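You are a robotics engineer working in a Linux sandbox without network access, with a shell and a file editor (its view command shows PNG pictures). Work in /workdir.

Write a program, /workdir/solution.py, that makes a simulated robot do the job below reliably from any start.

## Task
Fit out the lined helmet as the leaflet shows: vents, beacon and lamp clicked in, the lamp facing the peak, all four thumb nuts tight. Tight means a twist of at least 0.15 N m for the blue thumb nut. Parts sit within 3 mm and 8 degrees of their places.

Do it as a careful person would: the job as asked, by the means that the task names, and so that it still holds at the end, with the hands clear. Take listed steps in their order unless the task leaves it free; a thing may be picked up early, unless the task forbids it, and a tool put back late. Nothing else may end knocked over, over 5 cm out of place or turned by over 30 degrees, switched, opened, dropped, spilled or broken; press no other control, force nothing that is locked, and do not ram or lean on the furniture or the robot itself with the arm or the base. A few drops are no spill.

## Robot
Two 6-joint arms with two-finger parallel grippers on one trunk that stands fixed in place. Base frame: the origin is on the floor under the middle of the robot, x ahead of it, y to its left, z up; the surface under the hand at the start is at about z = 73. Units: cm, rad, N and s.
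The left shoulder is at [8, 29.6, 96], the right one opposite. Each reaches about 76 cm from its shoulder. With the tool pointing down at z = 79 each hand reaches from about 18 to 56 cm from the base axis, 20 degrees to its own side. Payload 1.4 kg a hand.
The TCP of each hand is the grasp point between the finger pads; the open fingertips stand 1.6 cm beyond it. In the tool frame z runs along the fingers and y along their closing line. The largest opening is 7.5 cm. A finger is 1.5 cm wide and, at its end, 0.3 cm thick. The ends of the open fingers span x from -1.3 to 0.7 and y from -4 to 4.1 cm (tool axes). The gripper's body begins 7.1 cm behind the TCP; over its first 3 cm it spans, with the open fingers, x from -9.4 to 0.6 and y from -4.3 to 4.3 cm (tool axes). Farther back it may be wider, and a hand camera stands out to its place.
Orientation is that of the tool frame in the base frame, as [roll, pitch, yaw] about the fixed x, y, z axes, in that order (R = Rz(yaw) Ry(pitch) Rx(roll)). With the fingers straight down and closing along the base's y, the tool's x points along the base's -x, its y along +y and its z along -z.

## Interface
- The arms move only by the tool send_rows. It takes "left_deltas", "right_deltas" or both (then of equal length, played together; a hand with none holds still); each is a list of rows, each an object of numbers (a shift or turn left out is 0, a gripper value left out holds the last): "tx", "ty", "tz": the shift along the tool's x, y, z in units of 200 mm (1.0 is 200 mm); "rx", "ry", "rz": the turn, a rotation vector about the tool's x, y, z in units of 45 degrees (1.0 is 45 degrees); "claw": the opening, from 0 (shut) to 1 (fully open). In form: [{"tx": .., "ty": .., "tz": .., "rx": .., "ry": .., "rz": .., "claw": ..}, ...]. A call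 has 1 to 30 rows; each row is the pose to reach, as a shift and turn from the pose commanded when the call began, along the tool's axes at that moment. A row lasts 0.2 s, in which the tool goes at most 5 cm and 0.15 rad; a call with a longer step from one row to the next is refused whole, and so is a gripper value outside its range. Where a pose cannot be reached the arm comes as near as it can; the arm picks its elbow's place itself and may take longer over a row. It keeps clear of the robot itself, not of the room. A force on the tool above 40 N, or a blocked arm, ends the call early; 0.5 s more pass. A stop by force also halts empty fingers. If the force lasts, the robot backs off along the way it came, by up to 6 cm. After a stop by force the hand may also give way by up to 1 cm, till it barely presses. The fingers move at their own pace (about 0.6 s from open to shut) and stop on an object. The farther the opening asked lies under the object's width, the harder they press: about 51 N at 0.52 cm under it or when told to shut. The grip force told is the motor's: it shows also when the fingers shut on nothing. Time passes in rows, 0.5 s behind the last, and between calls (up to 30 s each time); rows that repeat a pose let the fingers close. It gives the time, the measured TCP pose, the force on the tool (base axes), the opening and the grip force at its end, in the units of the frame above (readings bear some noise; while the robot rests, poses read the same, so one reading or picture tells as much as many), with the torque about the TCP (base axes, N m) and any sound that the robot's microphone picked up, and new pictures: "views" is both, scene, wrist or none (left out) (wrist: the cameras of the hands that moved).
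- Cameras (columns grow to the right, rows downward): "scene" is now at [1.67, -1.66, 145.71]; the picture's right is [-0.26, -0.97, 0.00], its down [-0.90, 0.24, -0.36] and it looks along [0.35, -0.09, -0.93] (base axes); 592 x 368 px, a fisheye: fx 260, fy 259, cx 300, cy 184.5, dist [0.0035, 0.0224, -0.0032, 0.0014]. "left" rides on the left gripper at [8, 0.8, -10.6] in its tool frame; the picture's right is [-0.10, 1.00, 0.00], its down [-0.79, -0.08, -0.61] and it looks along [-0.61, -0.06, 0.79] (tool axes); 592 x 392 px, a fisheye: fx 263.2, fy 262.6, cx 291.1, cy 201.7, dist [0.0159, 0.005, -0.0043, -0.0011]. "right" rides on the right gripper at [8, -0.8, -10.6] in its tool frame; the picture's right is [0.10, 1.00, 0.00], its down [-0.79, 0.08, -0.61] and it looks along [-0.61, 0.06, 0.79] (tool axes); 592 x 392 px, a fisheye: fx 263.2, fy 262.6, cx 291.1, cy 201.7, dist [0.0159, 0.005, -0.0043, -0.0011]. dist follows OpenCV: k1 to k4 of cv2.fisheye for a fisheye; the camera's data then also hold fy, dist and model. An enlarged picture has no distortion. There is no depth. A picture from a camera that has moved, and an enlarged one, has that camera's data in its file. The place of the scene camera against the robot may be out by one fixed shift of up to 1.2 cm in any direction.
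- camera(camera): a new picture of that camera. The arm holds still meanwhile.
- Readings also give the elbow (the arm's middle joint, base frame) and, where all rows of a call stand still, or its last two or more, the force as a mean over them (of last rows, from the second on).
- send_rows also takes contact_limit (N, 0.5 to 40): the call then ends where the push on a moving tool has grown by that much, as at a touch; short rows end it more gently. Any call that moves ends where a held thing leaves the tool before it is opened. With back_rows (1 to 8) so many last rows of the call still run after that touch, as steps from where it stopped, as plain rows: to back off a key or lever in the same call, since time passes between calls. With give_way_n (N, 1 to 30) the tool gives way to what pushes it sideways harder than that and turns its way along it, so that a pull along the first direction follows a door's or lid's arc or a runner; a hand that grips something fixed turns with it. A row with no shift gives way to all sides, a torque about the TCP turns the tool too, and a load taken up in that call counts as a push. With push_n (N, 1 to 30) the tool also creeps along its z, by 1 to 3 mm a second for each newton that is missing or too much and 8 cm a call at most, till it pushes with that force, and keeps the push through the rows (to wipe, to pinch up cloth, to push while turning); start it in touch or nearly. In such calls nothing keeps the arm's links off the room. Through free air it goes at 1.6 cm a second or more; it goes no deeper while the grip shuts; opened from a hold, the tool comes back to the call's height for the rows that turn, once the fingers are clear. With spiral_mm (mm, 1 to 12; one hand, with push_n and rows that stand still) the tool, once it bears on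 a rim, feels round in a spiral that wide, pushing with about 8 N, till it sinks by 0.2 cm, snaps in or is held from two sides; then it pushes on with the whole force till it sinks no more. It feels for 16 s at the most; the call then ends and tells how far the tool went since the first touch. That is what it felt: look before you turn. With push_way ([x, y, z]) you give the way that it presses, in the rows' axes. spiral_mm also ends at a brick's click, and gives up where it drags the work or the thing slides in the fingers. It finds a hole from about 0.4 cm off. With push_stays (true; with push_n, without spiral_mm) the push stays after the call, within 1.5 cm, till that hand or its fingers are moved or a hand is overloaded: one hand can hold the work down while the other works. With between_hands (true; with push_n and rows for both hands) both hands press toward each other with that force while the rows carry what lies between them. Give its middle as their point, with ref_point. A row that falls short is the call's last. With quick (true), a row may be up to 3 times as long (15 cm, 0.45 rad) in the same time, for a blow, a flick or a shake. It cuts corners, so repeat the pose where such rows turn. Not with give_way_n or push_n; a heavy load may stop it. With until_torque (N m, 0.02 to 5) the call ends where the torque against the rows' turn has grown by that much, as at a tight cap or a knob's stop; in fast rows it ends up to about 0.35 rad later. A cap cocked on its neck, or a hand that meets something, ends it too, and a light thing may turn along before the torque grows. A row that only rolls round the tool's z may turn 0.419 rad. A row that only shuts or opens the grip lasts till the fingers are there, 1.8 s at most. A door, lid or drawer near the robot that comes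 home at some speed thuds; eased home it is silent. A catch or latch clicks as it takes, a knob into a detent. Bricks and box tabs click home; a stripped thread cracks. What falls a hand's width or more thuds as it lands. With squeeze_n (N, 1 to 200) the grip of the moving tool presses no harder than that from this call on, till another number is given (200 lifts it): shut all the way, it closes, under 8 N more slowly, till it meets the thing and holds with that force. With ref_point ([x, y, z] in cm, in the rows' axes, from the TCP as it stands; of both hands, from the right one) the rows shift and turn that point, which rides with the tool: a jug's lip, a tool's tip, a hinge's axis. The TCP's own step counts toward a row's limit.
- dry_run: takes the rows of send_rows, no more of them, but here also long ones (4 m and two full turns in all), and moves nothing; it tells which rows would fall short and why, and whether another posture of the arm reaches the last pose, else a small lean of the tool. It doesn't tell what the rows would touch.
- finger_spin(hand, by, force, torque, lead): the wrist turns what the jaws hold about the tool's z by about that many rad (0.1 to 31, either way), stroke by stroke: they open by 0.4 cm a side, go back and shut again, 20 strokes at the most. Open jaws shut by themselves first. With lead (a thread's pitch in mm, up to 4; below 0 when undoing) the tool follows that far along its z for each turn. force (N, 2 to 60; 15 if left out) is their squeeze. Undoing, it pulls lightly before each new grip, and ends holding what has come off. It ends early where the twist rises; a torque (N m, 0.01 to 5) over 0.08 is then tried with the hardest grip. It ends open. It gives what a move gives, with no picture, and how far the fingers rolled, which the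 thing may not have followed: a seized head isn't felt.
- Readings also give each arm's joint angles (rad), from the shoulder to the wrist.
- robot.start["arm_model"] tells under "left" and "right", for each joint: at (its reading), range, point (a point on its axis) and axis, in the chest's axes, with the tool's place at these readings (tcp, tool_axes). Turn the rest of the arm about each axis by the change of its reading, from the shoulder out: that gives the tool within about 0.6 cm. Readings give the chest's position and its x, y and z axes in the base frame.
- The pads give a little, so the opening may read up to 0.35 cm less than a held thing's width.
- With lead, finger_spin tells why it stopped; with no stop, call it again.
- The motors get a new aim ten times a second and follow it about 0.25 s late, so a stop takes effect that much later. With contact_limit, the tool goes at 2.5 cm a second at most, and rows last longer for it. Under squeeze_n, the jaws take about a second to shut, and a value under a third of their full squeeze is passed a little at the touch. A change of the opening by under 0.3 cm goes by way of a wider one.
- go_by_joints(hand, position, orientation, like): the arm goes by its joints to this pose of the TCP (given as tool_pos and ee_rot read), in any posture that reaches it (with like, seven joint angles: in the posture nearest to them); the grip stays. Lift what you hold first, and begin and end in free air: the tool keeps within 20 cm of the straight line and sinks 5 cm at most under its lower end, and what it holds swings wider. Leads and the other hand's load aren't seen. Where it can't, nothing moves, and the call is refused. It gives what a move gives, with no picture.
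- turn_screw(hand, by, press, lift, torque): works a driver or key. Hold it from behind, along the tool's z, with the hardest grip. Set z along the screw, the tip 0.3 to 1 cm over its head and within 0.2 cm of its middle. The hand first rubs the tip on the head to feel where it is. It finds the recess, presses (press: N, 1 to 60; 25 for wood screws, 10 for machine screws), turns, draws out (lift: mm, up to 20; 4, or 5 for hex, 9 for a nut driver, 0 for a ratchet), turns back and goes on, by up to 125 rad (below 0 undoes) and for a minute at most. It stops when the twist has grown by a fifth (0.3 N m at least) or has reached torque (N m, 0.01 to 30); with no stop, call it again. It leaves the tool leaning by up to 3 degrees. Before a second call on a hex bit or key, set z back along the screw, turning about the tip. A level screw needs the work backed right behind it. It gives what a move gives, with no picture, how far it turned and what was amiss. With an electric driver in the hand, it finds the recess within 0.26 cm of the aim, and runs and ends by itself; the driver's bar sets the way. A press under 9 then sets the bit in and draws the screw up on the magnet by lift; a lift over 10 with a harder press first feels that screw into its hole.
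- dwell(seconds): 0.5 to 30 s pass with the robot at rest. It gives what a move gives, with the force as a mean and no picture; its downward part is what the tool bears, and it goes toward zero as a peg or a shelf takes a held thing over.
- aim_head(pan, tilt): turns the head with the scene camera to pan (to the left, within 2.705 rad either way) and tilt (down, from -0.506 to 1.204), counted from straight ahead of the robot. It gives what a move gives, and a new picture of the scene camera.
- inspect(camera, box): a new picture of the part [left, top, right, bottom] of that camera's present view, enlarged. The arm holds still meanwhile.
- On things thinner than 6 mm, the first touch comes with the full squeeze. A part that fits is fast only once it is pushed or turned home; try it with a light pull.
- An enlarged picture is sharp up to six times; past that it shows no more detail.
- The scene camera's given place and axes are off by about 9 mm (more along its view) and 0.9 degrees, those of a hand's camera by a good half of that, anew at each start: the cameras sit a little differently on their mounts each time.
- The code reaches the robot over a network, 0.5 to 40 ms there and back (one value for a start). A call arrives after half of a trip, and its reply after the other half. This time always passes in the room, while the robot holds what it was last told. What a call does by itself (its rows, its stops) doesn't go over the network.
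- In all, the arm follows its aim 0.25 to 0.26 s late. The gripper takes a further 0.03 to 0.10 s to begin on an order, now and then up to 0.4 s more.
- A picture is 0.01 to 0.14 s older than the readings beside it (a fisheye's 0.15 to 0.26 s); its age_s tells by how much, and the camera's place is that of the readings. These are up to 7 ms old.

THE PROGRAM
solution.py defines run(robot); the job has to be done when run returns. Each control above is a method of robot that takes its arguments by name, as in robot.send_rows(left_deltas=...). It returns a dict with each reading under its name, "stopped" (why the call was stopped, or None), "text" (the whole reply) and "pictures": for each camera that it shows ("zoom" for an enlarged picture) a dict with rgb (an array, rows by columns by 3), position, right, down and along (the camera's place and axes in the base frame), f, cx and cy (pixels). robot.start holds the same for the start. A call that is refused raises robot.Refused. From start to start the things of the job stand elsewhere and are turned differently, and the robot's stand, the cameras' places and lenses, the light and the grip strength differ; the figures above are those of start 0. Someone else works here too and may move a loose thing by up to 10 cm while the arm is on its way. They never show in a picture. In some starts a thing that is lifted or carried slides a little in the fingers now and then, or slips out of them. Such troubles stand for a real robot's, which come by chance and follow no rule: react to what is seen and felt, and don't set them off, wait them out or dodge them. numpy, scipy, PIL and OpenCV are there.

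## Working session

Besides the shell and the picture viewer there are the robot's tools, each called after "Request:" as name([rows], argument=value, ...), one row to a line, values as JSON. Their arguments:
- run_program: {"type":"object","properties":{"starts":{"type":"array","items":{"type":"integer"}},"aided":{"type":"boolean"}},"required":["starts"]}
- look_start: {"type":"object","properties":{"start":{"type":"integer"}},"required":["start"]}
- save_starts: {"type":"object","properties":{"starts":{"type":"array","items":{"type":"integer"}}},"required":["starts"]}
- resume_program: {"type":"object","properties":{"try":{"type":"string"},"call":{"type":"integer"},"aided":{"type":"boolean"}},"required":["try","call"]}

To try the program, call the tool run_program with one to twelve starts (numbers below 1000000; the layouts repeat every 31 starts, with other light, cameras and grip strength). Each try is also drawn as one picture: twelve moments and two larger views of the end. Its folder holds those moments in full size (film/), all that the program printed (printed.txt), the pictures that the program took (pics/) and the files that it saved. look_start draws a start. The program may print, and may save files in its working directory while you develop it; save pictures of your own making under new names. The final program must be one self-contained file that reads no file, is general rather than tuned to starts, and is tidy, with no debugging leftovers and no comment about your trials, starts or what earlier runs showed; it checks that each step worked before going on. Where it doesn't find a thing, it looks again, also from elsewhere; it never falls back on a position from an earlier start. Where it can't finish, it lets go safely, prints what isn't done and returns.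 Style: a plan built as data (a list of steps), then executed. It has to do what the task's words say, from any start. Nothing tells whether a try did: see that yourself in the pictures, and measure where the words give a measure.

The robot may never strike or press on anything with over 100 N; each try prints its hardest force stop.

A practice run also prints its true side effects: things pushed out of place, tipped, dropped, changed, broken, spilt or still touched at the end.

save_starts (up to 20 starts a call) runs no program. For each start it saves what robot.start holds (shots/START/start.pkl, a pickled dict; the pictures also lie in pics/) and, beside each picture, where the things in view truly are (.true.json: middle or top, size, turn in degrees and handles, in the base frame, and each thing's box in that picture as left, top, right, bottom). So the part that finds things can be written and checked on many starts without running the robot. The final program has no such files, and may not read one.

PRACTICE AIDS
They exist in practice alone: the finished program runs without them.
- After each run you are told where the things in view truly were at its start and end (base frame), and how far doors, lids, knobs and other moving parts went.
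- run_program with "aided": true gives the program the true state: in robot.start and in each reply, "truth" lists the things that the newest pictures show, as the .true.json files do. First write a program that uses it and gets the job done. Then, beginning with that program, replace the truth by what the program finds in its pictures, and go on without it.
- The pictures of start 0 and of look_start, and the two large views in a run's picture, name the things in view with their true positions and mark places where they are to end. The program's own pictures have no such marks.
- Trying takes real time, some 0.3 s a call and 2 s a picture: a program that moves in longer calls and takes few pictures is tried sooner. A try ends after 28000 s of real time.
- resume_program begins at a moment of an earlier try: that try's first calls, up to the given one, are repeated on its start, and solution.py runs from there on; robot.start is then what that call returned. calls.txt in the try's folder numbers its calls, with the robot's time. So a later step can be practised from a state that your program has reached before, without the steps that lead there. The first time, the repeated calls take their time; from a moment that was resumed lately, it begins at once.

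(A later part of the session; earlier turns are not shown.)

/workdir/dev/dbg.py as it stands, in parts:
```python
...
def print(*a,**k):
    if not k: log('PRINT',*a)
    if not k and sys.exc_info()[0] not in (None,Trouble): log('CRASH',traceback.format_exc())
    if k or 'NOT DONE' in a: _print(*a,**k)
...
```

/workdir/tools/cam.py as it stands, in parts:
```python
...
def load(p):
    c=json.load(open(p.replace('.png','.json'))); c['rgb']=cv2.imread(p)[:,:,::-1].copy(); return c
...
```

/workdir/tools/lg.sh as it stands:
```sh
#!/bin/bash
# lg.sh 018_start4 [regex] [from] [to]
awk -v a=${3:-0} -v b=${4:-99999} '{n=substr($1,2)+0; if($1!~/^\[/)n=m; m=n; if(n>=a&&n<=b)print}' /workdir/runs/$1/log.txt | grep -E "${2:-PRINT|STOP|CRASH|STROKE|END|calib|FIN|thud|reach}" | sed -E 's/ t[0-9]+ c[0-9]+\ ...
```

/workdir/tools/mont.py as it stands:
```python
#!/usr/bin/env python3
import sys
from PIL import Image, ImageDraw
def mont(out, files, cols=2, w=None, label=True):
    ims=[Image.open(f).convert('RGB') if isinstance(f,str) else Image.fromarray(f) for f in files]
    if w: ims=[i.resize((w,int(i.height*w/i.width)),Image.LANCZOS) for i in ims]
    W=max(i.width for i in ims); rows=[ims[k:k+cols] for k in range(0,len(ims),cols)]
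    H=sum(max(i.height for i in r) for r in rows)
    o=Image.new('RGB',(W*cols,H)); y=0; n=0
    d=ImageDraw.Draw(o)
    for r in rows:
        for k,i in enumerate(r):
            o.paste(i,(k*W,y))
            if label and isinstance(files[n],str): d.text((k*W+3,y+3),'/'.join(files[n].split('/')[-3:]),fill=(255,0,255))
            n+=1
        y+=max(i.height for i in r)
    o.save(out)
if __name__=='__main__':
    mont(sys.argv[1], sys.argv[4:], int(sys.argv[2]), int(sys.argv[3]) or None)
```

Request:
run_program(starts=[94,95,96,102,106,107])

```text
start 94: the program ran to its end; ended at 449 s after 303 calls; force stops 0; side effects: none; picture: runs/023_start94/film.png
truly, at the start (base frame, cm): lamp rail middle [43.5, -53.1, 73.4], turned -10.0 degrees; helmet peak middle [59.5, -33.8, 75.7], turned -169.0 degrees; vent plug middle [35.2, 19.9, 75.1], turned 125.0 degrees; vent plug middle [69.0, 7.3, 73.9], turned 12.0 degrees; vent plug middle [48.6, 32.9, 73.9], turned 46.0 degrees; red beacon middle [49.0, 27.1, 75.8], turned 8.0 degrees; blue thumb nut middle [32.4, -43.6, 73.7], turned -141.0 degrees; blue thumb nut middle [38.5, -9.0, 74.9], turned 109.0 degrees; blue thumb nut middle [32.3, -9.0, 73.7], turned -23.0 degrees; blue thumb nut middle [33.6, -33.4, 73.7], turned -161.0 degrees; helmet lamp middle [49.6, 12.7, 76.1], turned 164.0 degrees; lined helmet middle [52.5, -5.0, 81.9], turned -90.0 degrees; helmet kit board middle [50.0, -7.0, 74.4], turned -90.0 degrees
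truly, at the end (base frame, cm): lamp rail middle [43.5, -53.1, 73.4], turned -10.0 degrees; helmet peak middle [59.4, -33.8, 75.7], turned -169.0 degrees; vent plug middle [35.2, 19.9, 75.1], turned 125.0 degrees; vent plug middle [70.5, 6.8, 74.1], turned 3.0 degrees; vent plug middle [69.4, 2.6, 73.9], turned -139.0 degrees; vent plug middle [48.6, 32.9, 73.9], turned 46.0 degrees; red beacon middle [48.9, 27.0, 75.8], turned 8.0 degrees; blue thumb nut middle [32.4, -43.6, 73.7], turned -141.0 degrees; blue thumb nut middle [38.5, -9.0, 74.9], turned 109.0 degrees; blue thumb nut middle [32.3, -9.0, 73.7], turned -23.0 degrees; blue thumb nut middle [33.6, -33.4, 73.7], turned -161.0 degrees; helmet lamp middle [48.7, 13.6, 76.1], turned 151.0 degrees
NOT DONE click in the far front vent

start 95: the program ran to its end; ended at 568 s after 369 calls; force stops 0; side effects: none; picture: runs/023_start95/film.png
truly, at the start (base frame, cm): lamp rail middle [37.6, -44.9, 74.6], turned -116.0 degrees; helmet peak middle [49.8, -38.1, 75.7], turned -179.0 degrees; vent plug middle [54.7, 32.7, 73.9], turned 73.0 degrees; vent plug middle [64.4, -1.1, 73.9], turned 84.0 degrees; vent plug middle [64.4, 16.9, 73.9], turned -62.0 degrees; vent plug middle [63.8, 28.8, 73.9], turned 148.0 degrees; red beacon middle [34.4, 20.6, 75.6], turned 91.0 degrees; blue thumb nut middle [26.4, -36.7, 73.7], turned 54.0 degrees; blue thumb nut middle [63.0, -12.7, 73.7], turned 126.0 degrees; blue thumb nut middle [31.6, -24.6, 74.9], turned -90.0 degrees; blue thumb nut middle [31.4, -15.7, 74.9], turned 13.0 degrees; helmet lamp middle [31.6, 7.1, 76.1], turned 8.0 degrees; lined helmet middle [47.5, -5.0, 81.9], turned -90.0 degrees; helmet kit board middle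 [45.0, -7.0, 74.4], turned -90.0 degrees
truly, at the end (base frame, cm): lamp rail middle [37.5, -44.8, 74.6], turned -117.0 degrees; helmet peak middle [49.8, -38.1, 75.7], turned -179.0 degrees; vent plug middle [54.7, 32.7, 73.9], turned 73.0 degrees; vent plug middle [32.6, -2.1, 75.1], turned 23.0 degrees; vent plug middle [65.6, 16.1, 73.9], turned -65.0 degrees; vent plug middle [63.8, 28.8, 73.9], turned 148.0 degrees; red beacon middle [34.4, 20.6, 75.6], turned 91.0 degrees; blue thumb nut middle [26.4, -36.7, 73.7], turned 54.0 degrees; blue thumb nut middle [31.6, -24.6, 74.9], turned -90.0 degrees; blue thumb nut middle [31.4, -15.7, 74.9], turned 13.0 degrees; helmet lamp middle [31.6, 7.1, 76.1], turned 8.0 degrees
NOT DONE click in the far front vent

start 96: the program ran to its end; ended at 663 s after 349 calls; force stops 0; side effects: none; picture: runs/023_start96/film.png
truly, at the start (base frame, cm): lamp rail middle [33.4, -15.1, 74.6], turned 94.0 degrees; helmet peak middle [52.5, -28.2, 75.7], turned -90.0 degrees; vent plug middle [62.2, 31.0, 73.9], turned -70.0 degrees; vent plug middle [34.1, 26.7, 75.1], turned -142.0 degrees; vent plug middle [26.6, 3.7, 73.9], turned 11.0 degrees; vent plug middle [37.2, 20.7, 75.3], turned -51.0 degrees; red beacon middle [35.7, 37.5, 74.7], turned 142.0 degrees; blue thumb nut middle [28.1, -2.4, 73.7], turned 131.0 degrees; blue thumb nut middle [26.6, -33.2, 73.7], turned -111.0 degrees; blue thumb nut middle [43.6, -41.2, 74.1], turned -18.0 degrees; helmet lamp middle [30.0, 21.5, 76.1], turned -171.0 degrees; lined helmet middle [47.5, 0.0, 81.9], turned -90.0 degrees; helmet kit board middle [45.0, -2.0, 74.4], turned -90.0 degrees
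truly, at the end (base frame, cm): lamp rail middle [33.5, -14.2, 74.6], turned 94.0 degrees; helmet peak middle [52.5, -28.2, 75.7], turned -90.0 degrees; vent plug middle [62.2, 31.0, 73.9], turned -70.0 degrees; vent plug middle [52.7, -2.8, 87.5], turned 138.0 degrees; vent plug middle [26.6, 3.7, 73.9], turned 11.0 degrees; vent plug middle [37.2, 20.7, 75.3], turned -51.0 degrees; red beacon middle [35.7, 37.5, 74.7], turned 142.0 degrees; blue thumb nut middle [28.1, -2.4, 73.7], turned 131.0 degrees; blue thumb nut middle [26.6, -33.2, 73.7], turned -111.0 degrees; blue thumb nut middle [43.6, -41.2, 74.1], turned -18.0 degrees; helmet lamp middle [30.0, 21.5, 76.1], turned -171.0 degrees

start 102: the program ran to its end; ended at 465 s after 294 calls; force stops 0; side effects: none; picture: runs/023_start102/film.png
truly, at the start (base frame, cm): lamp rail middle [54.4, -35.4, 74.6], turned 32.0 degrees; helmet peak middle [55.0, -21.0, 75.7], turned -46.0 degrees; vent plug middle [45.4, 25.7, 75.3], turned -5.0 degrees; vent plug middle [35.6, 29.5, 75.1], turned -120.0 degrees; vent plug middle [66.9, 26.6, 74.1], turned -139.0 degrees; vent plug middle [44.3, 40.7, 75.1], turned 23.0 degrees; red beacon middle [73.2, 38.5, 74.4], turned -93.0 degrees; blue thumb nut middle [38.0, -7.0, 74.9], turned -74.0 degrees; blue thumb nut middle [33.0, -33.3, 73.7], turned 84.0 degrees; blue thumb nut middle [46.0, -32.6, 74.9], turned 155.0 degrees; blue thumb nut middle [36.4, -37.4, 73.7], turned -164.0 degrees; helmet lamp middle [32.5, 16.6, 74.9], turned -15.0 degrees; lined helmet middle [52.5, 5.0, 81.9], turned -90.0 degrees; helmet kit board middle [50.0, 3.0, 74.4], turned -90.0 degrees
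truly, at the end (base frame, cm): lamp rail middle [39.6, -17.5, 74.6], turned -60.0 degrees; helmet peak middle [55.0, -21.0, 75.7], turned -46.0 degrees; vent plug middle [45.4, 25.7, 75.3], turned -5.0 degrees; vent plug middle [39.2, 23.9, 75.1], turned -122.0 degrees; vent plug middle [57.7, 2.3, 87.5], turned -177.0 degrees; vent plug middle [44.3, 40.7, 75.1], turned 23.0 degrees; red beacon middle [69.3, 41.7, 74.4], turned -108.0 degrees; blue thumb nut middle [38.0, -7.0, 74.9], turned -74.0 degrees; blue thumb nut middle [33.0, -33.3, 73.7], turned 84.0 degrees; blue thumb nut middle [46.0, -32.6, 74.9], turned 155.0 degrees; blue thumb nut middle [36.4, -37.4, 73.7], turned -164.0 degrees; helmet lamp middle [32.5, 16.6, 74.9], turned -15.0 degrees

start 106: the program ran to its end; ended at 547 s after 295 calls; force stops 0; side effects: none; picture: runs/023_start106/film.png
truly, at the start (base frame, cm): lamp rail middle [25.7, -29.4, 74.6], turned 42.0 degrees; helmet peak middle [43.5, -10.4, 75.7], turned -93.0 degrees; vent plug middle [24.2, 34.0, 75.1], turned 102.0 degrees; vent plug middle [22.3, 38.8, 75.1], turned 167.0 degrees; vent plug middle [45.2, 27.6, 75.1], turned 94.0 degrees; vent plug middle [36.6, 30.1, 75.1], turned 88.0 degrees; red beacon middle [21.3, 45.2, 75.9], turned 167.0 degrees; blue thumb nut middle [17.2, 3.4, 73.7], turned -92.0 degrees; blue thumb nut middle [16.7, -28.4, 73.7], turned -92.0 degrees; blue thumb nut middle [21.2, -17.5, 74.9], turned -178.0 degrees; blue thumb nut middle [36.6, -32.2, 73.7], turned -54.0 degrees; helmet lamp middle [53.0, 42.3, 74.9], turned -86.0 degrees; lined helmet middle [37.5, 10.0, 81.9], turned -90.0 degrees; helmet kit board middle [35.0, 8.0, 74.4], turned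 -90.0 degrees; helmet leaflet middle [72.7, -16.2, 86.3], turned -106.0 degrees
truly, at the end (base frame, cm): lamp rail middle [31.9, -21.8, 74.6], turned -60.0 degrees; helmet peak middle [43.5, -10.4, 75.7], turned -93.0 degrees; vent plug middle [24.2, 34.0, 75.1], turned 102.0 degrees; vent plug middle [22.3, 38.8, 75.1], turned 167.0 degrees; vent plug middle [42.7, 7.2, 87.3], turned -11.0 degrees; vent plug middle [36.6, 30.1, 75.1], turned 88.0 degrees; red beacon middle [21.3, 45.2, 75.9], turned 167.0 degrees; blue thumb nut middle [17.9, -1.1, 73.7], turned -91.0 degrees; blue thumb nut middle [17.0, -22.3, 73.7], turned -108.0 degrees; blue thumb nut middle [21.2, -17.5, 74.9], turned -178.0 degrees; blue thumb nut middle [36.6, -32.2, 73.7], turned -54.0 degrees; helmet lamp middle [53.0, 42.3, 74.9], turned -86.0 degrees; lined helmet middle [37.5, 10.0, 81.9], turned -90.0 degrees; helmet kit board middle [35.0, 8.0, 74.4], turned -90.0 degrees

start 107: the program ran to its end; ended at 588 s after 380 calls; force stops 0; side effects: none; picture: runs/023_start107/film.png
truly, at the start (base frame, cm): lamp rail middle [38.7, -44.1, 74.3], turned 112.0 degrees; helmet peak middle [62.5, -38.2, 75.7], turned -90.0 degrees; vent plug middle [69.4, 20.4, 75.1], turned 171.0 degrees; vent plug middle [55.0, 13.3, 75.5], turned -91.0 degrees; vent plug middle [74.3, -0.9, 73.9], turned 177.0 degrees; vent plug middle [50.4, 8.4, 75.1], turned 27.0 degrees; red beacon middle [53.8, 24.6, 75.9], turned -132.0 degrees; blue thumb nut middle [46.5, -39.1, 74.9], turned -8.0 degrees; blue thumb nut middle [48.5, -47.6, 74.9], turned 108.0 degrees; blue thumb nut middle [42.2, -23.5, 74.9], turned 110.0 degrees; blue thumb nut middle [60.9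, -46.5, 74.9], turned -152.0 degrees; helmet lamp middle [36.5, -7.1, 74.7], turned -87.0 degrees; lined helmet middle [57.5, -10.0, 81.9], turned -90.0 degrees; helmet kit board middle [55.0, -12.0, 74.4], turned -90.0 degrees
truly, at the end (base frame, cm): lamp rail middle [44.6, 4.7, 74.6], turned -89.0 degrees; helmet peak middle [62.5, -38.2, 75.7], turned -90.0 degrees; vent plug middle [68.7, 22.3, 75.3], turned 174.0 degrees; vent plug middle [55.0, 13.3, 75.5], turned -91.0 degrees; vent plug middle [73.6, 24.2, 74.0], turned 174.0 degrees; vent plug middle [62.6, -13.5, 87.4], turned 12.0 degrees; red beacon middle [53.8, 24.6, 75.9], turned -132.0 degrees; blue thumb nut middle [46.5, -39.1, 74.9], turned -8.0 degrees; blue thumb nut middle [48.5, -47.6, 74.9], turned 108.0 degrees; blue thumb nut middle [42.2, -23.5, 74.9], turned 110.0 degrees; blue thumb nut middle [60.9, -46.5, 74.9], turned -152.0 degrees; helmet lamp middle [36.5, -7.1, 74.7], turned -87.0 degrees
```

```bash
cd /workdir; for s in 94 95; do echo == $s; W=150 tools/lg.sh 023_start$s "STEP|PRINT|CRASH|Error|STOP|SEARCH|SHOV|PLAN|locate|TEXT" 100 | head -70; done
```

```text
== 94
[102] locate rail [-9.29 -48.52 .64] tilt 1 yaw 170 sup .88 n102 o34
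[105] locate peak [6.81 -28.74 2.66] tilt 1 yaw -169 sup .86 n162 o35
[108] locate nut [-19. -28.36 .76] tilt 0 yaw -135 sup .89 n124 o36
[109] STEP bring every part within reach
[109] STEP click in the far front vent
[109] PLAN vent [16.49 12.29 .95] tilt 0 yaw 8 left w2.6 cost 7.3 pitch 45->45 seat vent [5.2 -2.8 14.4] tilt 0 yaw -0
[109] PLAN vent [17.01 7.4 .96] tilt 0 yaw 6 left w2.6 cost 10.3 pitch 50->50 REST vent [-15. 2.5 2.16] tilt 0 yaw -45
[112] locate vent [16.56 12.11 .83] tilt 0 yaw -3 sup .98 n189 o37
[146] STOP stopped in row 6 (left hand): the arm was blocked (hand on something outside); the commanded pose is now the measured one
[146] PRINT click in the far front vent: the left arm was stopped: stopped in row 6 (left hand): the arm was blocked (hand on something outside); the 
[167] locate vent [19.69 13.5 .96] tilt 0 yaw -2 sup .00 n104 o59
[168] locate vent [19.69 13.49 .96] tilt 1 yaw -1 sup .00 n104 o60
[168] SEARCH ['vent']
[173] locate vent [19.35 13.65 1.18] tilt 54 yaw -50 sup .00 n28 o62
[174] locate vent [19.68 13.49 .96] tilt 0 yaw -1 sup .00 n104 o63
[178] locate vent [18.01 11.71 1.01] tilt 54 yaw -92 sup .92 n60 o64
[179] locate vent [16.85 7.63 .86] tilt 1 yaw 10 sup .98 n163 o65
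[179] PLAN vent [16.83 7.76 .95] tilt 1 yaw 10 left w2.6 cost 10.0 pitch 49->50 REST vent [-15. 2.5 2.16] tilt 0 yaw -45
[179] PLAN none vent [17.98 11.85 1.14] tilt 54 yaw -92
[182] locate vent [16.81 7.17 .81] tilt 0 yaw -10 sup .97 n180 o66
[195] PRINT click in the far front vent: the fingers missed the vent
[205] locate vent [19.58 13.22 .95] tilt 0 yaw 10 sup .00 n103 o72
[206] locate vent [5.19 12.07 15.7] tilt 54 yaw -49 sup .00 n31 o73
[207] locate vent [19.35 13.22 .97] tilt 0 yaw 6 sup .00 n104 o74
[208] locate vent [5.13 12.06 15.73] tilt 54 yaw -45 sup .00 n31 o75
[208] SEARCH ['vent']
[213] locate vent [19.56 13.06 1.27] tilt 93 yaw 32 sup .00 n99 o77
[214] locate vent [5.11 11.9 15.64] tilt 0 yaw -3 sup .00 n115 o78
[215] locate vent [19.61 13.18 .95] tilt 0 yaw 7 sup .00 n103 o79
[216] locate vent [5.18 12.07 15.7] tilt 54 yaw -47 sup .00 n31 o80
[220] locate vent [18.04 11.55 1.05] tilt 54 yaw -97 sup .94 n60 o81
[221] locate vent [16.86 7.53 .94] tilt 0 yaw -3 sup .98 n160 o82
[222] locate peak [21.77 -53.31 1.37] tilt 17 yaw 126 sup .13 n14 o83
[223] locate peak [19.34 -52.05 1.1] tilt 1 yaw 8 sup .14 n89 o84
[224] locate peak [21.73 -26. 1.29] tilt 0 yaw -8 sup .12 n69 o85
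[225] locate peak [21.84 -34.65 1.62] tilt 0 yaw 48 sup .10 n61 o86
[226] locate peak [19.31 -30.09 1.58] tilt 3 yaw 118 sup .15 n58 o87
[226] PLAN vent [16.85 7.56 .96] tilt 0 yaw -3 left w2.6 cost 9.9 pitch 50->50 REST vent [-15. 2.5 2.16] tilt 0 yaw -60
[226] PLAN none vent [18.01 11.66 1.14] tilt 54 yaw -97
[229] locate vent [16.83 7.09 .87] tilt 0 yaw -7 sup .98 n179 o88
[242] PRINT click in the far front vent: the fingers missed the vent
[252] locate vent [19.61 13.22 .95] tilt 0 yaw 9 sup .00 n103 o94
[253] locate vent [5.33 11.93 15.66] tilt 0 yaw -1 sup .00 n115 o95
[254] locate vent [19.41 13.23 .95] tilt 0 yaw 4 sup .00 n103 o96
[255] locate vent [5.33 11.93 15.66] tilt 1 yaw -5 sup .00 n116 o97
[256] locate peak [6.78 -28.76 2.81] tilt 0 yaw -169 sup .89 n152 o98
[256] SEARCH ['vent']
[261] locate vent [19.62 13.23 .96] tilt 0 yaw 9 sup .00 n104 o100
[262] locate vent [5.12 12.12 15.69] tilt 54 yaw -44 sup .00 n30 o101
[263] locate vent [19.61 13.22 .95] tilt 0 yaw 10 sup .00 n103 o102
[264] locate vent [5.32 11.93 15.67] tilt 1 yaw -4 sup .00 n114 o103
[268] locate vent [18.03 11.56 1.16] tilt 54 yaw -80 sup .95 n59 o104
[269] locate vent [16.86 7.5 1.01] tilt 0 yaw -0 sup .98 n162 o105
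[270] locate peak [19.51 -49.81 1.31] tilt 3 yaw 11 sup .07 n57 o106
[271] locate peak [20.15 -55.72 1.69] tilt 0 yaw 8 sup .15 n85 o107
[272] locate peak [21.7 -25.76 1.42] tilt 0 yaw -23 sup .09 n65 o108
[273] locate peak [19.82 -32.05 1.56] tilt 0 yaw -20 sup .13 n98 o109
[274] locate peak [21.78 -25.38 1.42] tilt 0 yaw -8 sup .12 n70 o110
[275] locate peak [18.97 -29.95 1.55] tilt 1 yaw 122 sup .16 n57 o111
[276] locate peak [14.23 -51.18 1.67] tilt 0 yaw 79 sup .13 n117 o112
[276] PLAN vent [16.87 7.43 .96] tilt 0 yaw -0 left w2.6 cost 10.7 pitch 50->50 REST vent [-15. 2.5 2.16] tilt 0 yaw -45
[276] PLAN none vent [18.04 11.54 1.14] tilt 54 yaw -80
[279] locate vent [16.94 7.21 .83] tilt 0 yaw 8 sup .96 n184 o113
[292] PRINT click in the far front vent: the fingers missed the vent
[292] PRINT NOT DONE click in the far front vent
[292] STEP clear the hands
[299] STEP clear the hands
== 95
[101] locate rail [-9.72 -39.95 1.73] tilt 1 yaw -116 sup .93 n108 o33
[102] STEP bring every part within reach
[102] SHOVE? vent [16.89 3.9 .97] tilt 1 yaw -2 [('l', False), ('r', False)] [0. 4.8 1.42] [-0. -9.5 1.98] left [-0. -.9 0.] z [.4 -.41 -.82] cost 4.5
[102] SHOVE? vent [16.89 3.9 .97] tilt 1 yaw -2 [('l', True)] [0. 4.8 1.42] [-0. -9.5 1.98] left [0. 4.8 0.] z [.22 -.78 -.59] cost .6
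[102] SHOVE? vent [16.89 3.9 .97] tilt 1 yaw -2 [('l', True)] [0. 4.8 1.42] [-0. -9.5 1.98] left [0. 4.8 0.] z [.27 -.67 -.69] cost .5
[102] SHOVE? vent [16.89 3.9 .97] tilt 1 yaw -2 [('r', True)] [0. 4.8 1.42] [-0. -9.5 1.98] right [0. 4.8 0.] z [.17 .77 -.61] cost 1.3
[102] SHOVE? vent [16.89 3.9 .97] tilt 1 yaw -2 [('r', True)] [0. 4.8 1.42] [-0. -9.5 1.98] right [0. 4.8 0.] z [.17 .78 -.6] cost .9
[102] PLAN rail [-9.79 -39.91 1.65] tilt 0 yaw 64 right w3.2 cost 6.2 pitch 35->-180 seat rail [-2.97 0. 3.79] tilt 145 yaw 180
[102] PLAN rail [-9.79 -39.91 1.65] tilt 0 yaw 64 right w3.2 cost 6.2 pitch 35->-180 seat rail [-2.97 0. 3.79] tilt 145 yaw 180
[105] locate rail [-10.13 -39.83 1.63] tilt 0 yaw 63 sup .87 n89 o34
[114] SHOVE? vent [16.89 3.9 .97] tilt 1 yaw -2 [('r', True)] [0. 4.8 1.42] [-0. -9.5 1.98] right [0. 4.8 0.] z [.15 .79 -.59] cost 1.3
[119] locate vent [16.67 4.13 .71] tilt 1 yaw -151 sup .98 n190 o39
[122] SHOVING [-.1 .02 -.38 -.58 .74 .02] F [-15.1 -2.7 1.8] s122
[125] SHOVING [-.07 -.09 -.57 -.74 .58 -.2] F [-13.1 -3.8 1.6] s125
[134] locate vent [17.01 8.88 1.] tilt 1 yaw -143 sup .96 n137 o40
[134] SHOVE? vent [17.02 8.89 .96] tilt 0 yaw -2 [('r', True)] cost inf
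[145] STEP click in the far front vent
[145] PLAN vent [17.02 8.89 .96] tilt 0 yaw -2 left w2.6 cost 5.2 pitch 45->45 REST vent [-15. 2.5 2.16] tilt 0 yaw -60
[145] PLAN vent [16.87 21.94 .95] tilt 0 yaw 11 left w2.6 cost 5.7 pitch 40->40 seat vent [5.2 -2.8 14.4] tilt 0 yaw -0
[149] locate vent [16.84 8.9 .92] tilt 0 yaw -176 sup .98 n191 o46
[171] PLAN vent [16.87 21.94 .95] tilt 0 yaw 11 left w2.6 cost 5.7 pitch 40->40 seat vent [5.2 -2.8 14.4] tilt 0 yaw -0
[175] locate vent [16.92 21.75 .89] tilt 0 yaw 3 sup .98 n191 o57
[208] STOP stopped in row 6 (left hand): the arm was blocked (hand on something outside); the commanded pose is now the measured one
[208] PRINT click in the far front vent: the left arm was stopped: stopped in row 6 (left hand): the arm was blocked (hand on something outside); the 
[228] PLAN vent [17.21 21.75 .96] tilt 0 yaw 11 left w2.6 cost 5.5 pitch 40->40 seat vent [5.2 -2.8 14.4] tilt 0 yaw -15
[231] locate vent [17.21 21.73 .96] tilt 0 yaw -164 sup .99 n191 o82
[265] STOP stopped in row 6 (left hand): the arm was blocked (hand on something outside); the commanded pose is now the measured one
[265] TEXT ['heard: snap']
[265] PRINT click in the far front vent: the left arm was stopped: stopped in row 6 (left hand): the arm was blocked (hand on something outside); the 
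[270] TEXT ['heard: pop']
[286] locate vent [-14.89 2.87 2.16] tilt 0 yaw 179 sup .98 n121 o108
[286] PLAN vent [17.97 21.47 .97] tilt 1 yaw 11 left w2.6 cost 5.4 pitch 39->40 seat vent [5.2 -2.8 14.4] tilt 0 yaw -15
[289] locate vent [17.52 21.49 .93] tilt 0 yaw 0 sup .99 n196 o109
[307] PRINT click in the far front vent: the helmet is not made out from the hand
[328] locate vent [-14.9 2.87 2.17] tilt 0 yaw -179 sup .99 n121 o128
[328] PLAN vent [18.15 21.21 .96] tilt 0 yaw 11 left w2.6 cost 5.5 pitch 40->40 seat vent [5.2 -2.8 14.4] tilt 0 yaw -45
[331] locate vent [18.05 21.11 .9] tilt 0 yaw -1 sup .98 n193 o129
[349] PRINT click in the far front vent: the helmet is not made out from the hand
[349] PRINT NOT DONE click in the far front vent
[349] STEP clear the hands
[365] STEP clear the hands
```

```bash
cd /workdir; W=130 tools/lg.sh 023_start95 "." 172 210; W=130 tools/lg.sh 023_start95 "." 290 308;  W=130 tools/lg.sh 023_start94 "." 112 147
```

```text
[175] locate vent [16.92 21.75 .89] tilt 0 yaw 3 sup .98 n191 o57
[175] learn left [16.87 21.94 .95] err [.05 -.19 -.07] after [.04 -.14 -.04] rms .09
[177] refit [.08 .02 -.07 .24 .07 1.18] sup .95 n209 o58
[179] refit [.35 -.28 -.15 1.06 .91 .47] sup .78 n81 o59
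[180] inch [.26 -.15 -.24] got [.14 -.17 -.35]
[181] refit [.18 -.03 -.12 .92 1.06 -.15] sup .69 n83 o60
[182] inch [.03 .19 .11] got [.04 .06 .06]
[183] refit [.37 -.25 -.02 1.06 1.1 -.56] sup .69 n84 o61
[184] grip [0] {'squeeze': 12} 2.49
[185] grip [0] {} 2.44
[188] refit [0. -0. 0. 0. 0. -0.] sup .08 n63 o62
[188] refit [-.16 -.01 -.09 .06 .22 -.06] sup .60 n62 o63
[188] refit [-.85 0. 1.28 -.79 10.43 1.21] sup .55 n65 o64
[188] refit [-.92 -.15 1.58 .13 19.57 .27] sup .46 n75 o65
[188] refit [-.75 -.03 .94 -.29 -32.91 -0.] sup .25 n216 o66
[188] refit [.19 .01 .35 3.28 -48.22 -.36] sup .12 n256 o67
[192] refit [0. -0. 0. -0. -0. 0.] sup .61 n63 o68
[192] refit [.01 -0. -0. -.07 .15 .05] sup .61 n63 o69
[192] refit [-.93 -.07 1.77 -.24 8.92 .51] sup .63 n79 o70
[192] refit [-.21 -.02 .42 -.7 36.39 1.02] sup .57 n62 o71
[192] refit [.01 -0. -.01 -.24 .15 -.05] sup .61 n63 o72
[192] refit [.42 .15 -.44 1.85 -49.22 .79] sup .15 n284 o73
[194] helmet [-.04 -.11 -.07 -.03 -.03 -.04] sup .93 n221 o74
[194] offset [.07 -.22 -1.08] F [-.2 1.6 1.2]
[195] inch [.1 -.25 0.] got [-.19 -.35 -.4]
[196] helmet [0. .05 -.1 -.02 0. .06] sup .93 n208 o75
[196] offset [.26 .18 -.71] F [-1.1 .8 0.]
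[197] inch [.05 -.04 .42] got [.12 -.1 .09]
[198] helmet [.02 -.01 -.07 -.05 -.02 -.05] sup .92 n205 o76
[198] offset [.15 .27 -.76] F [2.9 -2. .6]
[199] inch [.04 -.03 .37] got [0. -0. .33]
[200] helmet [.03 -.01 .02 -.02 -.01 -.08] sup .92 n204 o77
[200] offset [.17 .25 -1.] F [.5 .7 -.5]
[201] inch [.2 .23 0.] got [.27 .21 .14]
[202] helmet [.03 .01 -.03 -.01 -.07 .08] sup .91 n206 o78
[202] offset [-.06 .05 -1.18] F [3.5 -1.5 .2]
[203] inch [-.08 .06 -.75] got [-.12 -.05 -.54]
[204] helmet [-.09 -.06 -.07 .01 0. -.1] sup .93 n207 o79
[204] offset [-.03 .04 -.68] F [-2.1 2.2 0.]
[206] helmet [-.01 .02 -.05 -.01 -.02 0.] sup .93 n207 o80
[206] offset [-.03 .04 -.53] F [1.8 -.3 3.5]
[208] STOP stopped in row 6 (left hand): the arm was blocked (hand on something outside); the commanded pose is now the measured o
[208] PRINT click in the far front vent: the left arm was stopped: stopped in row 6 (left hand): the arm was blocked (hand on some
[291] refit [.11 -.06 -.03 .29 -.02 -.9] sup .96 n207 o110
[293] refit [.27 -.01 -.2 .71 1.39 -.99] sup .70 n82 o111
[294] inch [.21 -.08 -.22] got [.31 -.26 -.08]
[295] refit [.28 -.2 .02 .2 .8 -.81] sup .67 n84 o112
[296] inch [-.2 .13 .02] got [-.4 .08 -.26]
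[297] refit [.21 -.11 -.09 .56 .92 .26] sup .66 n82 o113
[298] grip [0] {'squeeze': 12} 2.52
[299] grip [0] {} 2.46
[302] refit [0. -0. 0. 0. 0. -0.] sup .10 n61 o114
[302] refit [-.12 -.01 -.09 -.31 -.07 .21] sup .60 n61 o115
[302] refit [-1.11 -.08 1.72 .15 7.8 1.29] sup .67 n80 o116
[302] refit [-1.03 -.11 1.66 .39 26.25 .79] sup .50 n80 o117
[302] refit [-.4 .13 .53 3.16 -31.99 .63] sup .24 n220 o118
[302] refit [-.13 .23 -.16 .17 -62.73 2.24] sup .21 n264 o119
[305] refit [-0. 0. -0. -0. 0. 0.] sup .58 n62 o120
[305] refit [-.04 .01 .06 -.19 .14 .18] sup .61 n61 o121
[305] refit [-.96 -.07 1.78 -.14 8.34 .18] sup .57 n79 o122
[305] refit [-.75 -.07 1.42 -.37 29.46 .38] sup .46 n80 o123
[305] refit [-.38 .14 .75 1.32 -32.72 .67] sup .24 n218 o124
[305] refit [-.1 .24 .13 1.92 -63.19 .46] sup .18 n263 o125
[307] helmet [-.03 -.11 .06 0. -.01 -.07] sup .07 n231 o126
[307] PRINT click in the far front vent: the helmet is not made out from the hand
[112] locate vent [16.56 12.11 .83] tilt 0 yaw -3 sup .98 n189 o37
[112] learn left [16.49 12.29 .95] err [.07 -.18 -.12] after [.05 -.12 -.1] rms .108
[114] refit [.22 -.16 .02 .11 .2 -.54] sup .96 n204 o38
[116] refit [.26 .11 -.21 .72 1.61 .16] sup .76 n86 o39
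[117] inch [.13 -0. -.38] got [.26 -.2 -.24]
[118] refit [.47 -.29 -.03 .7 1.34 .21] sup .69 n88 o40
[119] grip [0] {'squeeze': 12} 2.47
[120] grip [0] {} 2.43
[123] refit [0. -0. 0. 0. 0. -0.] sup .26 n74 o41
[123] refit [-.28 -.02 -.16 .1 2.86 -.12] sup .83 n67 o42
[126] refit [0. -0. 0. 0. -0. -0.] sup .57 n69 o43
[126] refit [-0. -0. -0. -.01 -1.71 .07] sup .62 n68 o44
[126] refit [.02 -0. -.06 .21 -2.17 .23] sup .63 n66 o45
[126] refit [-.15 -.02 .34 -.05 28.37 .87] sup .55 n65 o46
[126] refit [.03 -0. -.08 .29 -2.37 .37] sup .63 n69 o47
[126] refit [-.11 .01 -.17 1.91 -71.84 1.9] sup .20 n282 o48
[128] helmet [.03 -.19 .06 .01 -.03 0.] sup .89 n129 o49
[128] offset [.13 -.12 -1.19] F [-.9 .7 .5]
[129] inch [.16 -.15 0.] got [.21 -.1 -.34]
[130] helmet [.03 -.12 -.01 .07 .01 -.01] sup .91 n114 o50
[130] offset [-.08 .05 -.93] F [2.3 -1.7 1.2]
[131] inch [-.07 .04 0.] got [-.05 .09 -.16]
[132] helmet [.06 -.08 0. .09 -.01 .07] sup .88 n116 o51
[132] offset [-0. .01 -.76] F [-.5 1.2 .6]
[133] inch [.03 -.03 .37] got [-.08 .01 .14]
[134] helmet [.11 -.16 .14 -.05 -.07 -.07] sup .92 n123 o52
[134] offset [.13 -.1 -.75] F [8.8 -7.1 -.2]
[135] inch [.03 -.03 .38] got [.03 .02 .11]
[136] helmet [.09 -.11 .12 .02 -.04 .04] sup .91 n122 o53
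[136] offset [.09 -.06 -.89] F [2.9 -1.2 .2]
[137] inch [.1 -.06 0.] got [.12 -.09 -.15]
[138] helmet [.08 -.1 .06 .04 -.04 .09] sup .90 n113 o54
[138] offset [-.04 .05 -.81] F [-.9 1. 1.]
[139] inch [.03 -.03 .32] got [-.05 .04 .07]
[140] helmet [.07 -.09 .05 .04 -.05 .1] sup .91 n117 o55
[140] offset [.01 .01 -.88] F [9.9 -8.5 .8]
[141] inch [-.04 .04 -.45] got [-.01 .01 -.29]
[142] helmet [.03 -.07 -.09 .09 .05 .15] sup .88 n115 o56
[142] offset [-.02 .03 -.75] F [-1.1 .3 1.]
[144] helmet [-.01 -.17 -.16 .09 .07 -.03] sup .89 n114 o57
[144] offset [-.04 .04 -.52] F [-1.6 1.5 4.9]
[146] STOP stopped in row 6 (left hand): the arm was blocked (hand on something outside); the commanded pose is now the measured o
[146] PRINT click in the far front vent: the left arm was stopped: stopped in row 6 (left hand): the arm was blocked (hand on some
```

```bash
cd /workdir/runs/023_start95; python3 ../../tools/mont.py /tmp/m.jpg 4 330 o058.jpg o059.jpg o061.jpg o063.jpg o069.jpg o079.jpg o080.jpg o126.jpg; cd /workdir; python3 - <<'E'
import pickle,numpy as np
np.set_printoptions(suppress=True,precision=3,linewidth=200)
for r,cs in (('023_start95',(204,205,207,208,264,265)),('023_start94',(143,145,146))):
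  C=pickle.load(open(f'/workdir/runs/{r}/calls.pkl','rb'))
  for n,name,x,aims in C:
    if n in cs: q=np.delete(x['left_joint angles'],2); a=C[n][3][0]; print(n,name,x['t'],q,'aim-q',a-q,x['left_ft_force'],x['left_torque'],x['left_tool_pos'])
E
```

```text
Traceback (most recent call last):
  File "<stdin>", line 6, in <module>
KeyError: 'left_joint angles'
```

View /tmp/m.jpg

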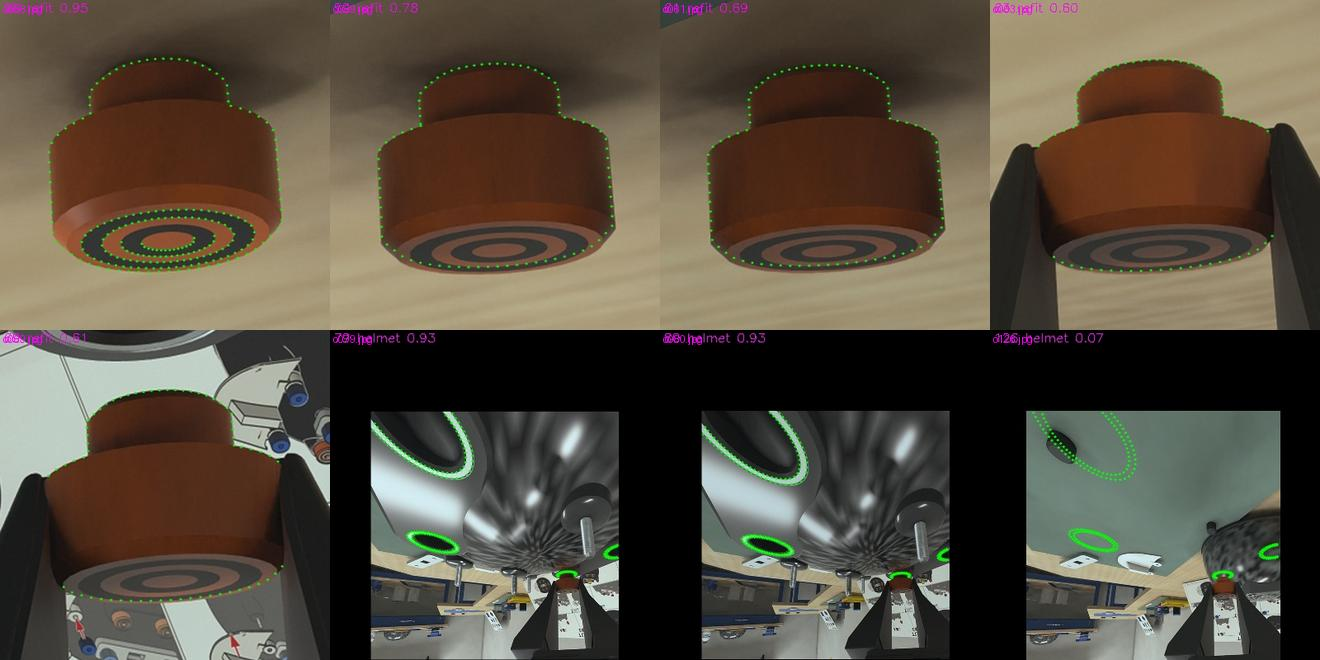

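```bash
cd /workdir; python3 - <<'E'
import pickle,numpy as np
np.set_printoptions(suppress=True,precision=3,linewidth=200)
for r,cs in (('023_start95',(205,207,208,264,265,266,267,268,269,270,271,272,273,274,275,276)),('023_start94',(143,145,146))):
  C=pickle.load(open(f'/workdir/runs/{r}/calls.pkl','rb'))
  for n,name,x,aims in C:
    if n in cs and 'left_width' in x: q=np.delete(x['left_joint angles'],2); a=C[n][3][0]; print(n,name[:5],x['t'],'aim-q',a-q,x['left_ft_force'],x['left_tool_pos'],x['left_width'])
E
grep -h "STOP" runs/02[13]*/log.txt | sed -E 's/.*hand\): //' | cut -c1-90 | sort | uniq -c
```

```text
205 send_ 335.4 aim-q [-0.     0.014  0.013  0.004  0.001 -0.   ] [1.8, -0.3, 3.5] [52.57, -6.79, 88.62] 2.44
207 send_ 337.4 aim-q [0.    0.066 0.05  0.105 0.004 0.002] [1.8, -1.8, 9.5] [52.5, -6.62, 88.05] 2.44
208 send_ 339.7 aim-q [0. 0. 0. 0. 0. 0.] [0.8, -0.1, 1.9] [52.63, -6.76, 88.27] 2.44
264 send_ 408.9 aim-q [-0.001  0.054  0.059  0.107  0.003  0.001] [2.6, -1.4, 9.1] [52.39, -6.1, 88.31] 2.44
265 send_ 411.1 aim-q [0. 0. 0. 0. 0. 0.] [-0.5, 0.3, 1.9] [52.46, -6.31, 88.23] 2.44
266 dwell 412.1 aim-q [ 0.     0.     0.    -0.001  0.     0.   ] [-0.6, 0.2, 0.8] [52.45, -6.3, 88.23] 2.44
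267 send_ 414.5 aim-q [-0.    -0.027 -0.014 -0.017 -0.001 -0.   ] [-1.9, 2.2, -4.3] [51.86, -5.84, 89.56] 2.44
268 dwell 415.5 aim-q [0. 0. 0. 0. 0. 0.] [-1.9, 2.4, -4.2] [51.85, -5.84, 89.57] 2.44
269 go_by 416.3 aim-q [ 0.    -0.002  0.     0.004 -0.002  0.   ] [4.8, -2.9, -0.2] [51.88, -5.85, 89.42] 2.44
270 send_ 419.4 aim-q [-0.002  0.007  0.005 -0.007 -0.002 -0.003] [0.4, -0.1, 1.4] [63.78, 17.34, 78.65] 2.44
271 dwell 420.4 aim-q [-0.002  0.007  0.005 -0.007 -0.002 -0.003] [0.5, -0.3, 1.2] [63.79, 17.36, 78.65] 2.44
272 send_ 422.5 aim-q [ 0.001  0.001  0.006 -0.009  0.    -0.001] [5.1, -0.6, -1.5] [64.91, 16.95, 75.5] 2.44
273 send_ 424.0 aim-q [-0.002  0.008 -0.    -0.003  0.     0.005] [5.3, -0.9, 0.3] [64.73, 17.21, 74.7] 2.44
274 send_ 425.0 aim-q [-0.    -0.001  0.002 -0.003  0.    -0.   ] [0.1, 0.0, 0.5] [64.71, 17.14, 74.71] 2.44
275 send_ 425.9 aim-q [-0.    -0.001  0.002 -0.003  0.    -0.   ] [-0.1, 0.0, 0.0] [64.7, 17.12, 74.7] 2.93
276 send_ 426.9 aim-q [-0.002 -0.001  0.002 -0.003  0.    -0.   ] [-0.1, 0.0, 0.1] [64.7, 17.11, 74.7] 4.52
143 send_ 221.0 aim-q [-0.002  0.017  0.014  0.01  -0.001 -0.   ] [-1.6, 1.5, 4.9] [56.38, -8.66, 90.79] 2.43
145 send_ 223.1 aim-q [ 0.     0.071  0.059  0.124 -0.008 -0.002] [0.0, 0.0, 10.3] [56.26, -8.7, 90.17] 2.43
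146 send_ 225.3 aim-q [0. 0. 0. 0. 0. 0.] [-1.7, 2.4, 2.6] [56.43, -8.63, 90.51] 2.43
      5 the arm was blocked (hand on something outside); the commanded pose is now the measured on
      2 the arm was blocked; the commanded pose is now the measured one
      3 the force on the tool passed its limit at 40 N (the readings are from after the stop); the
```

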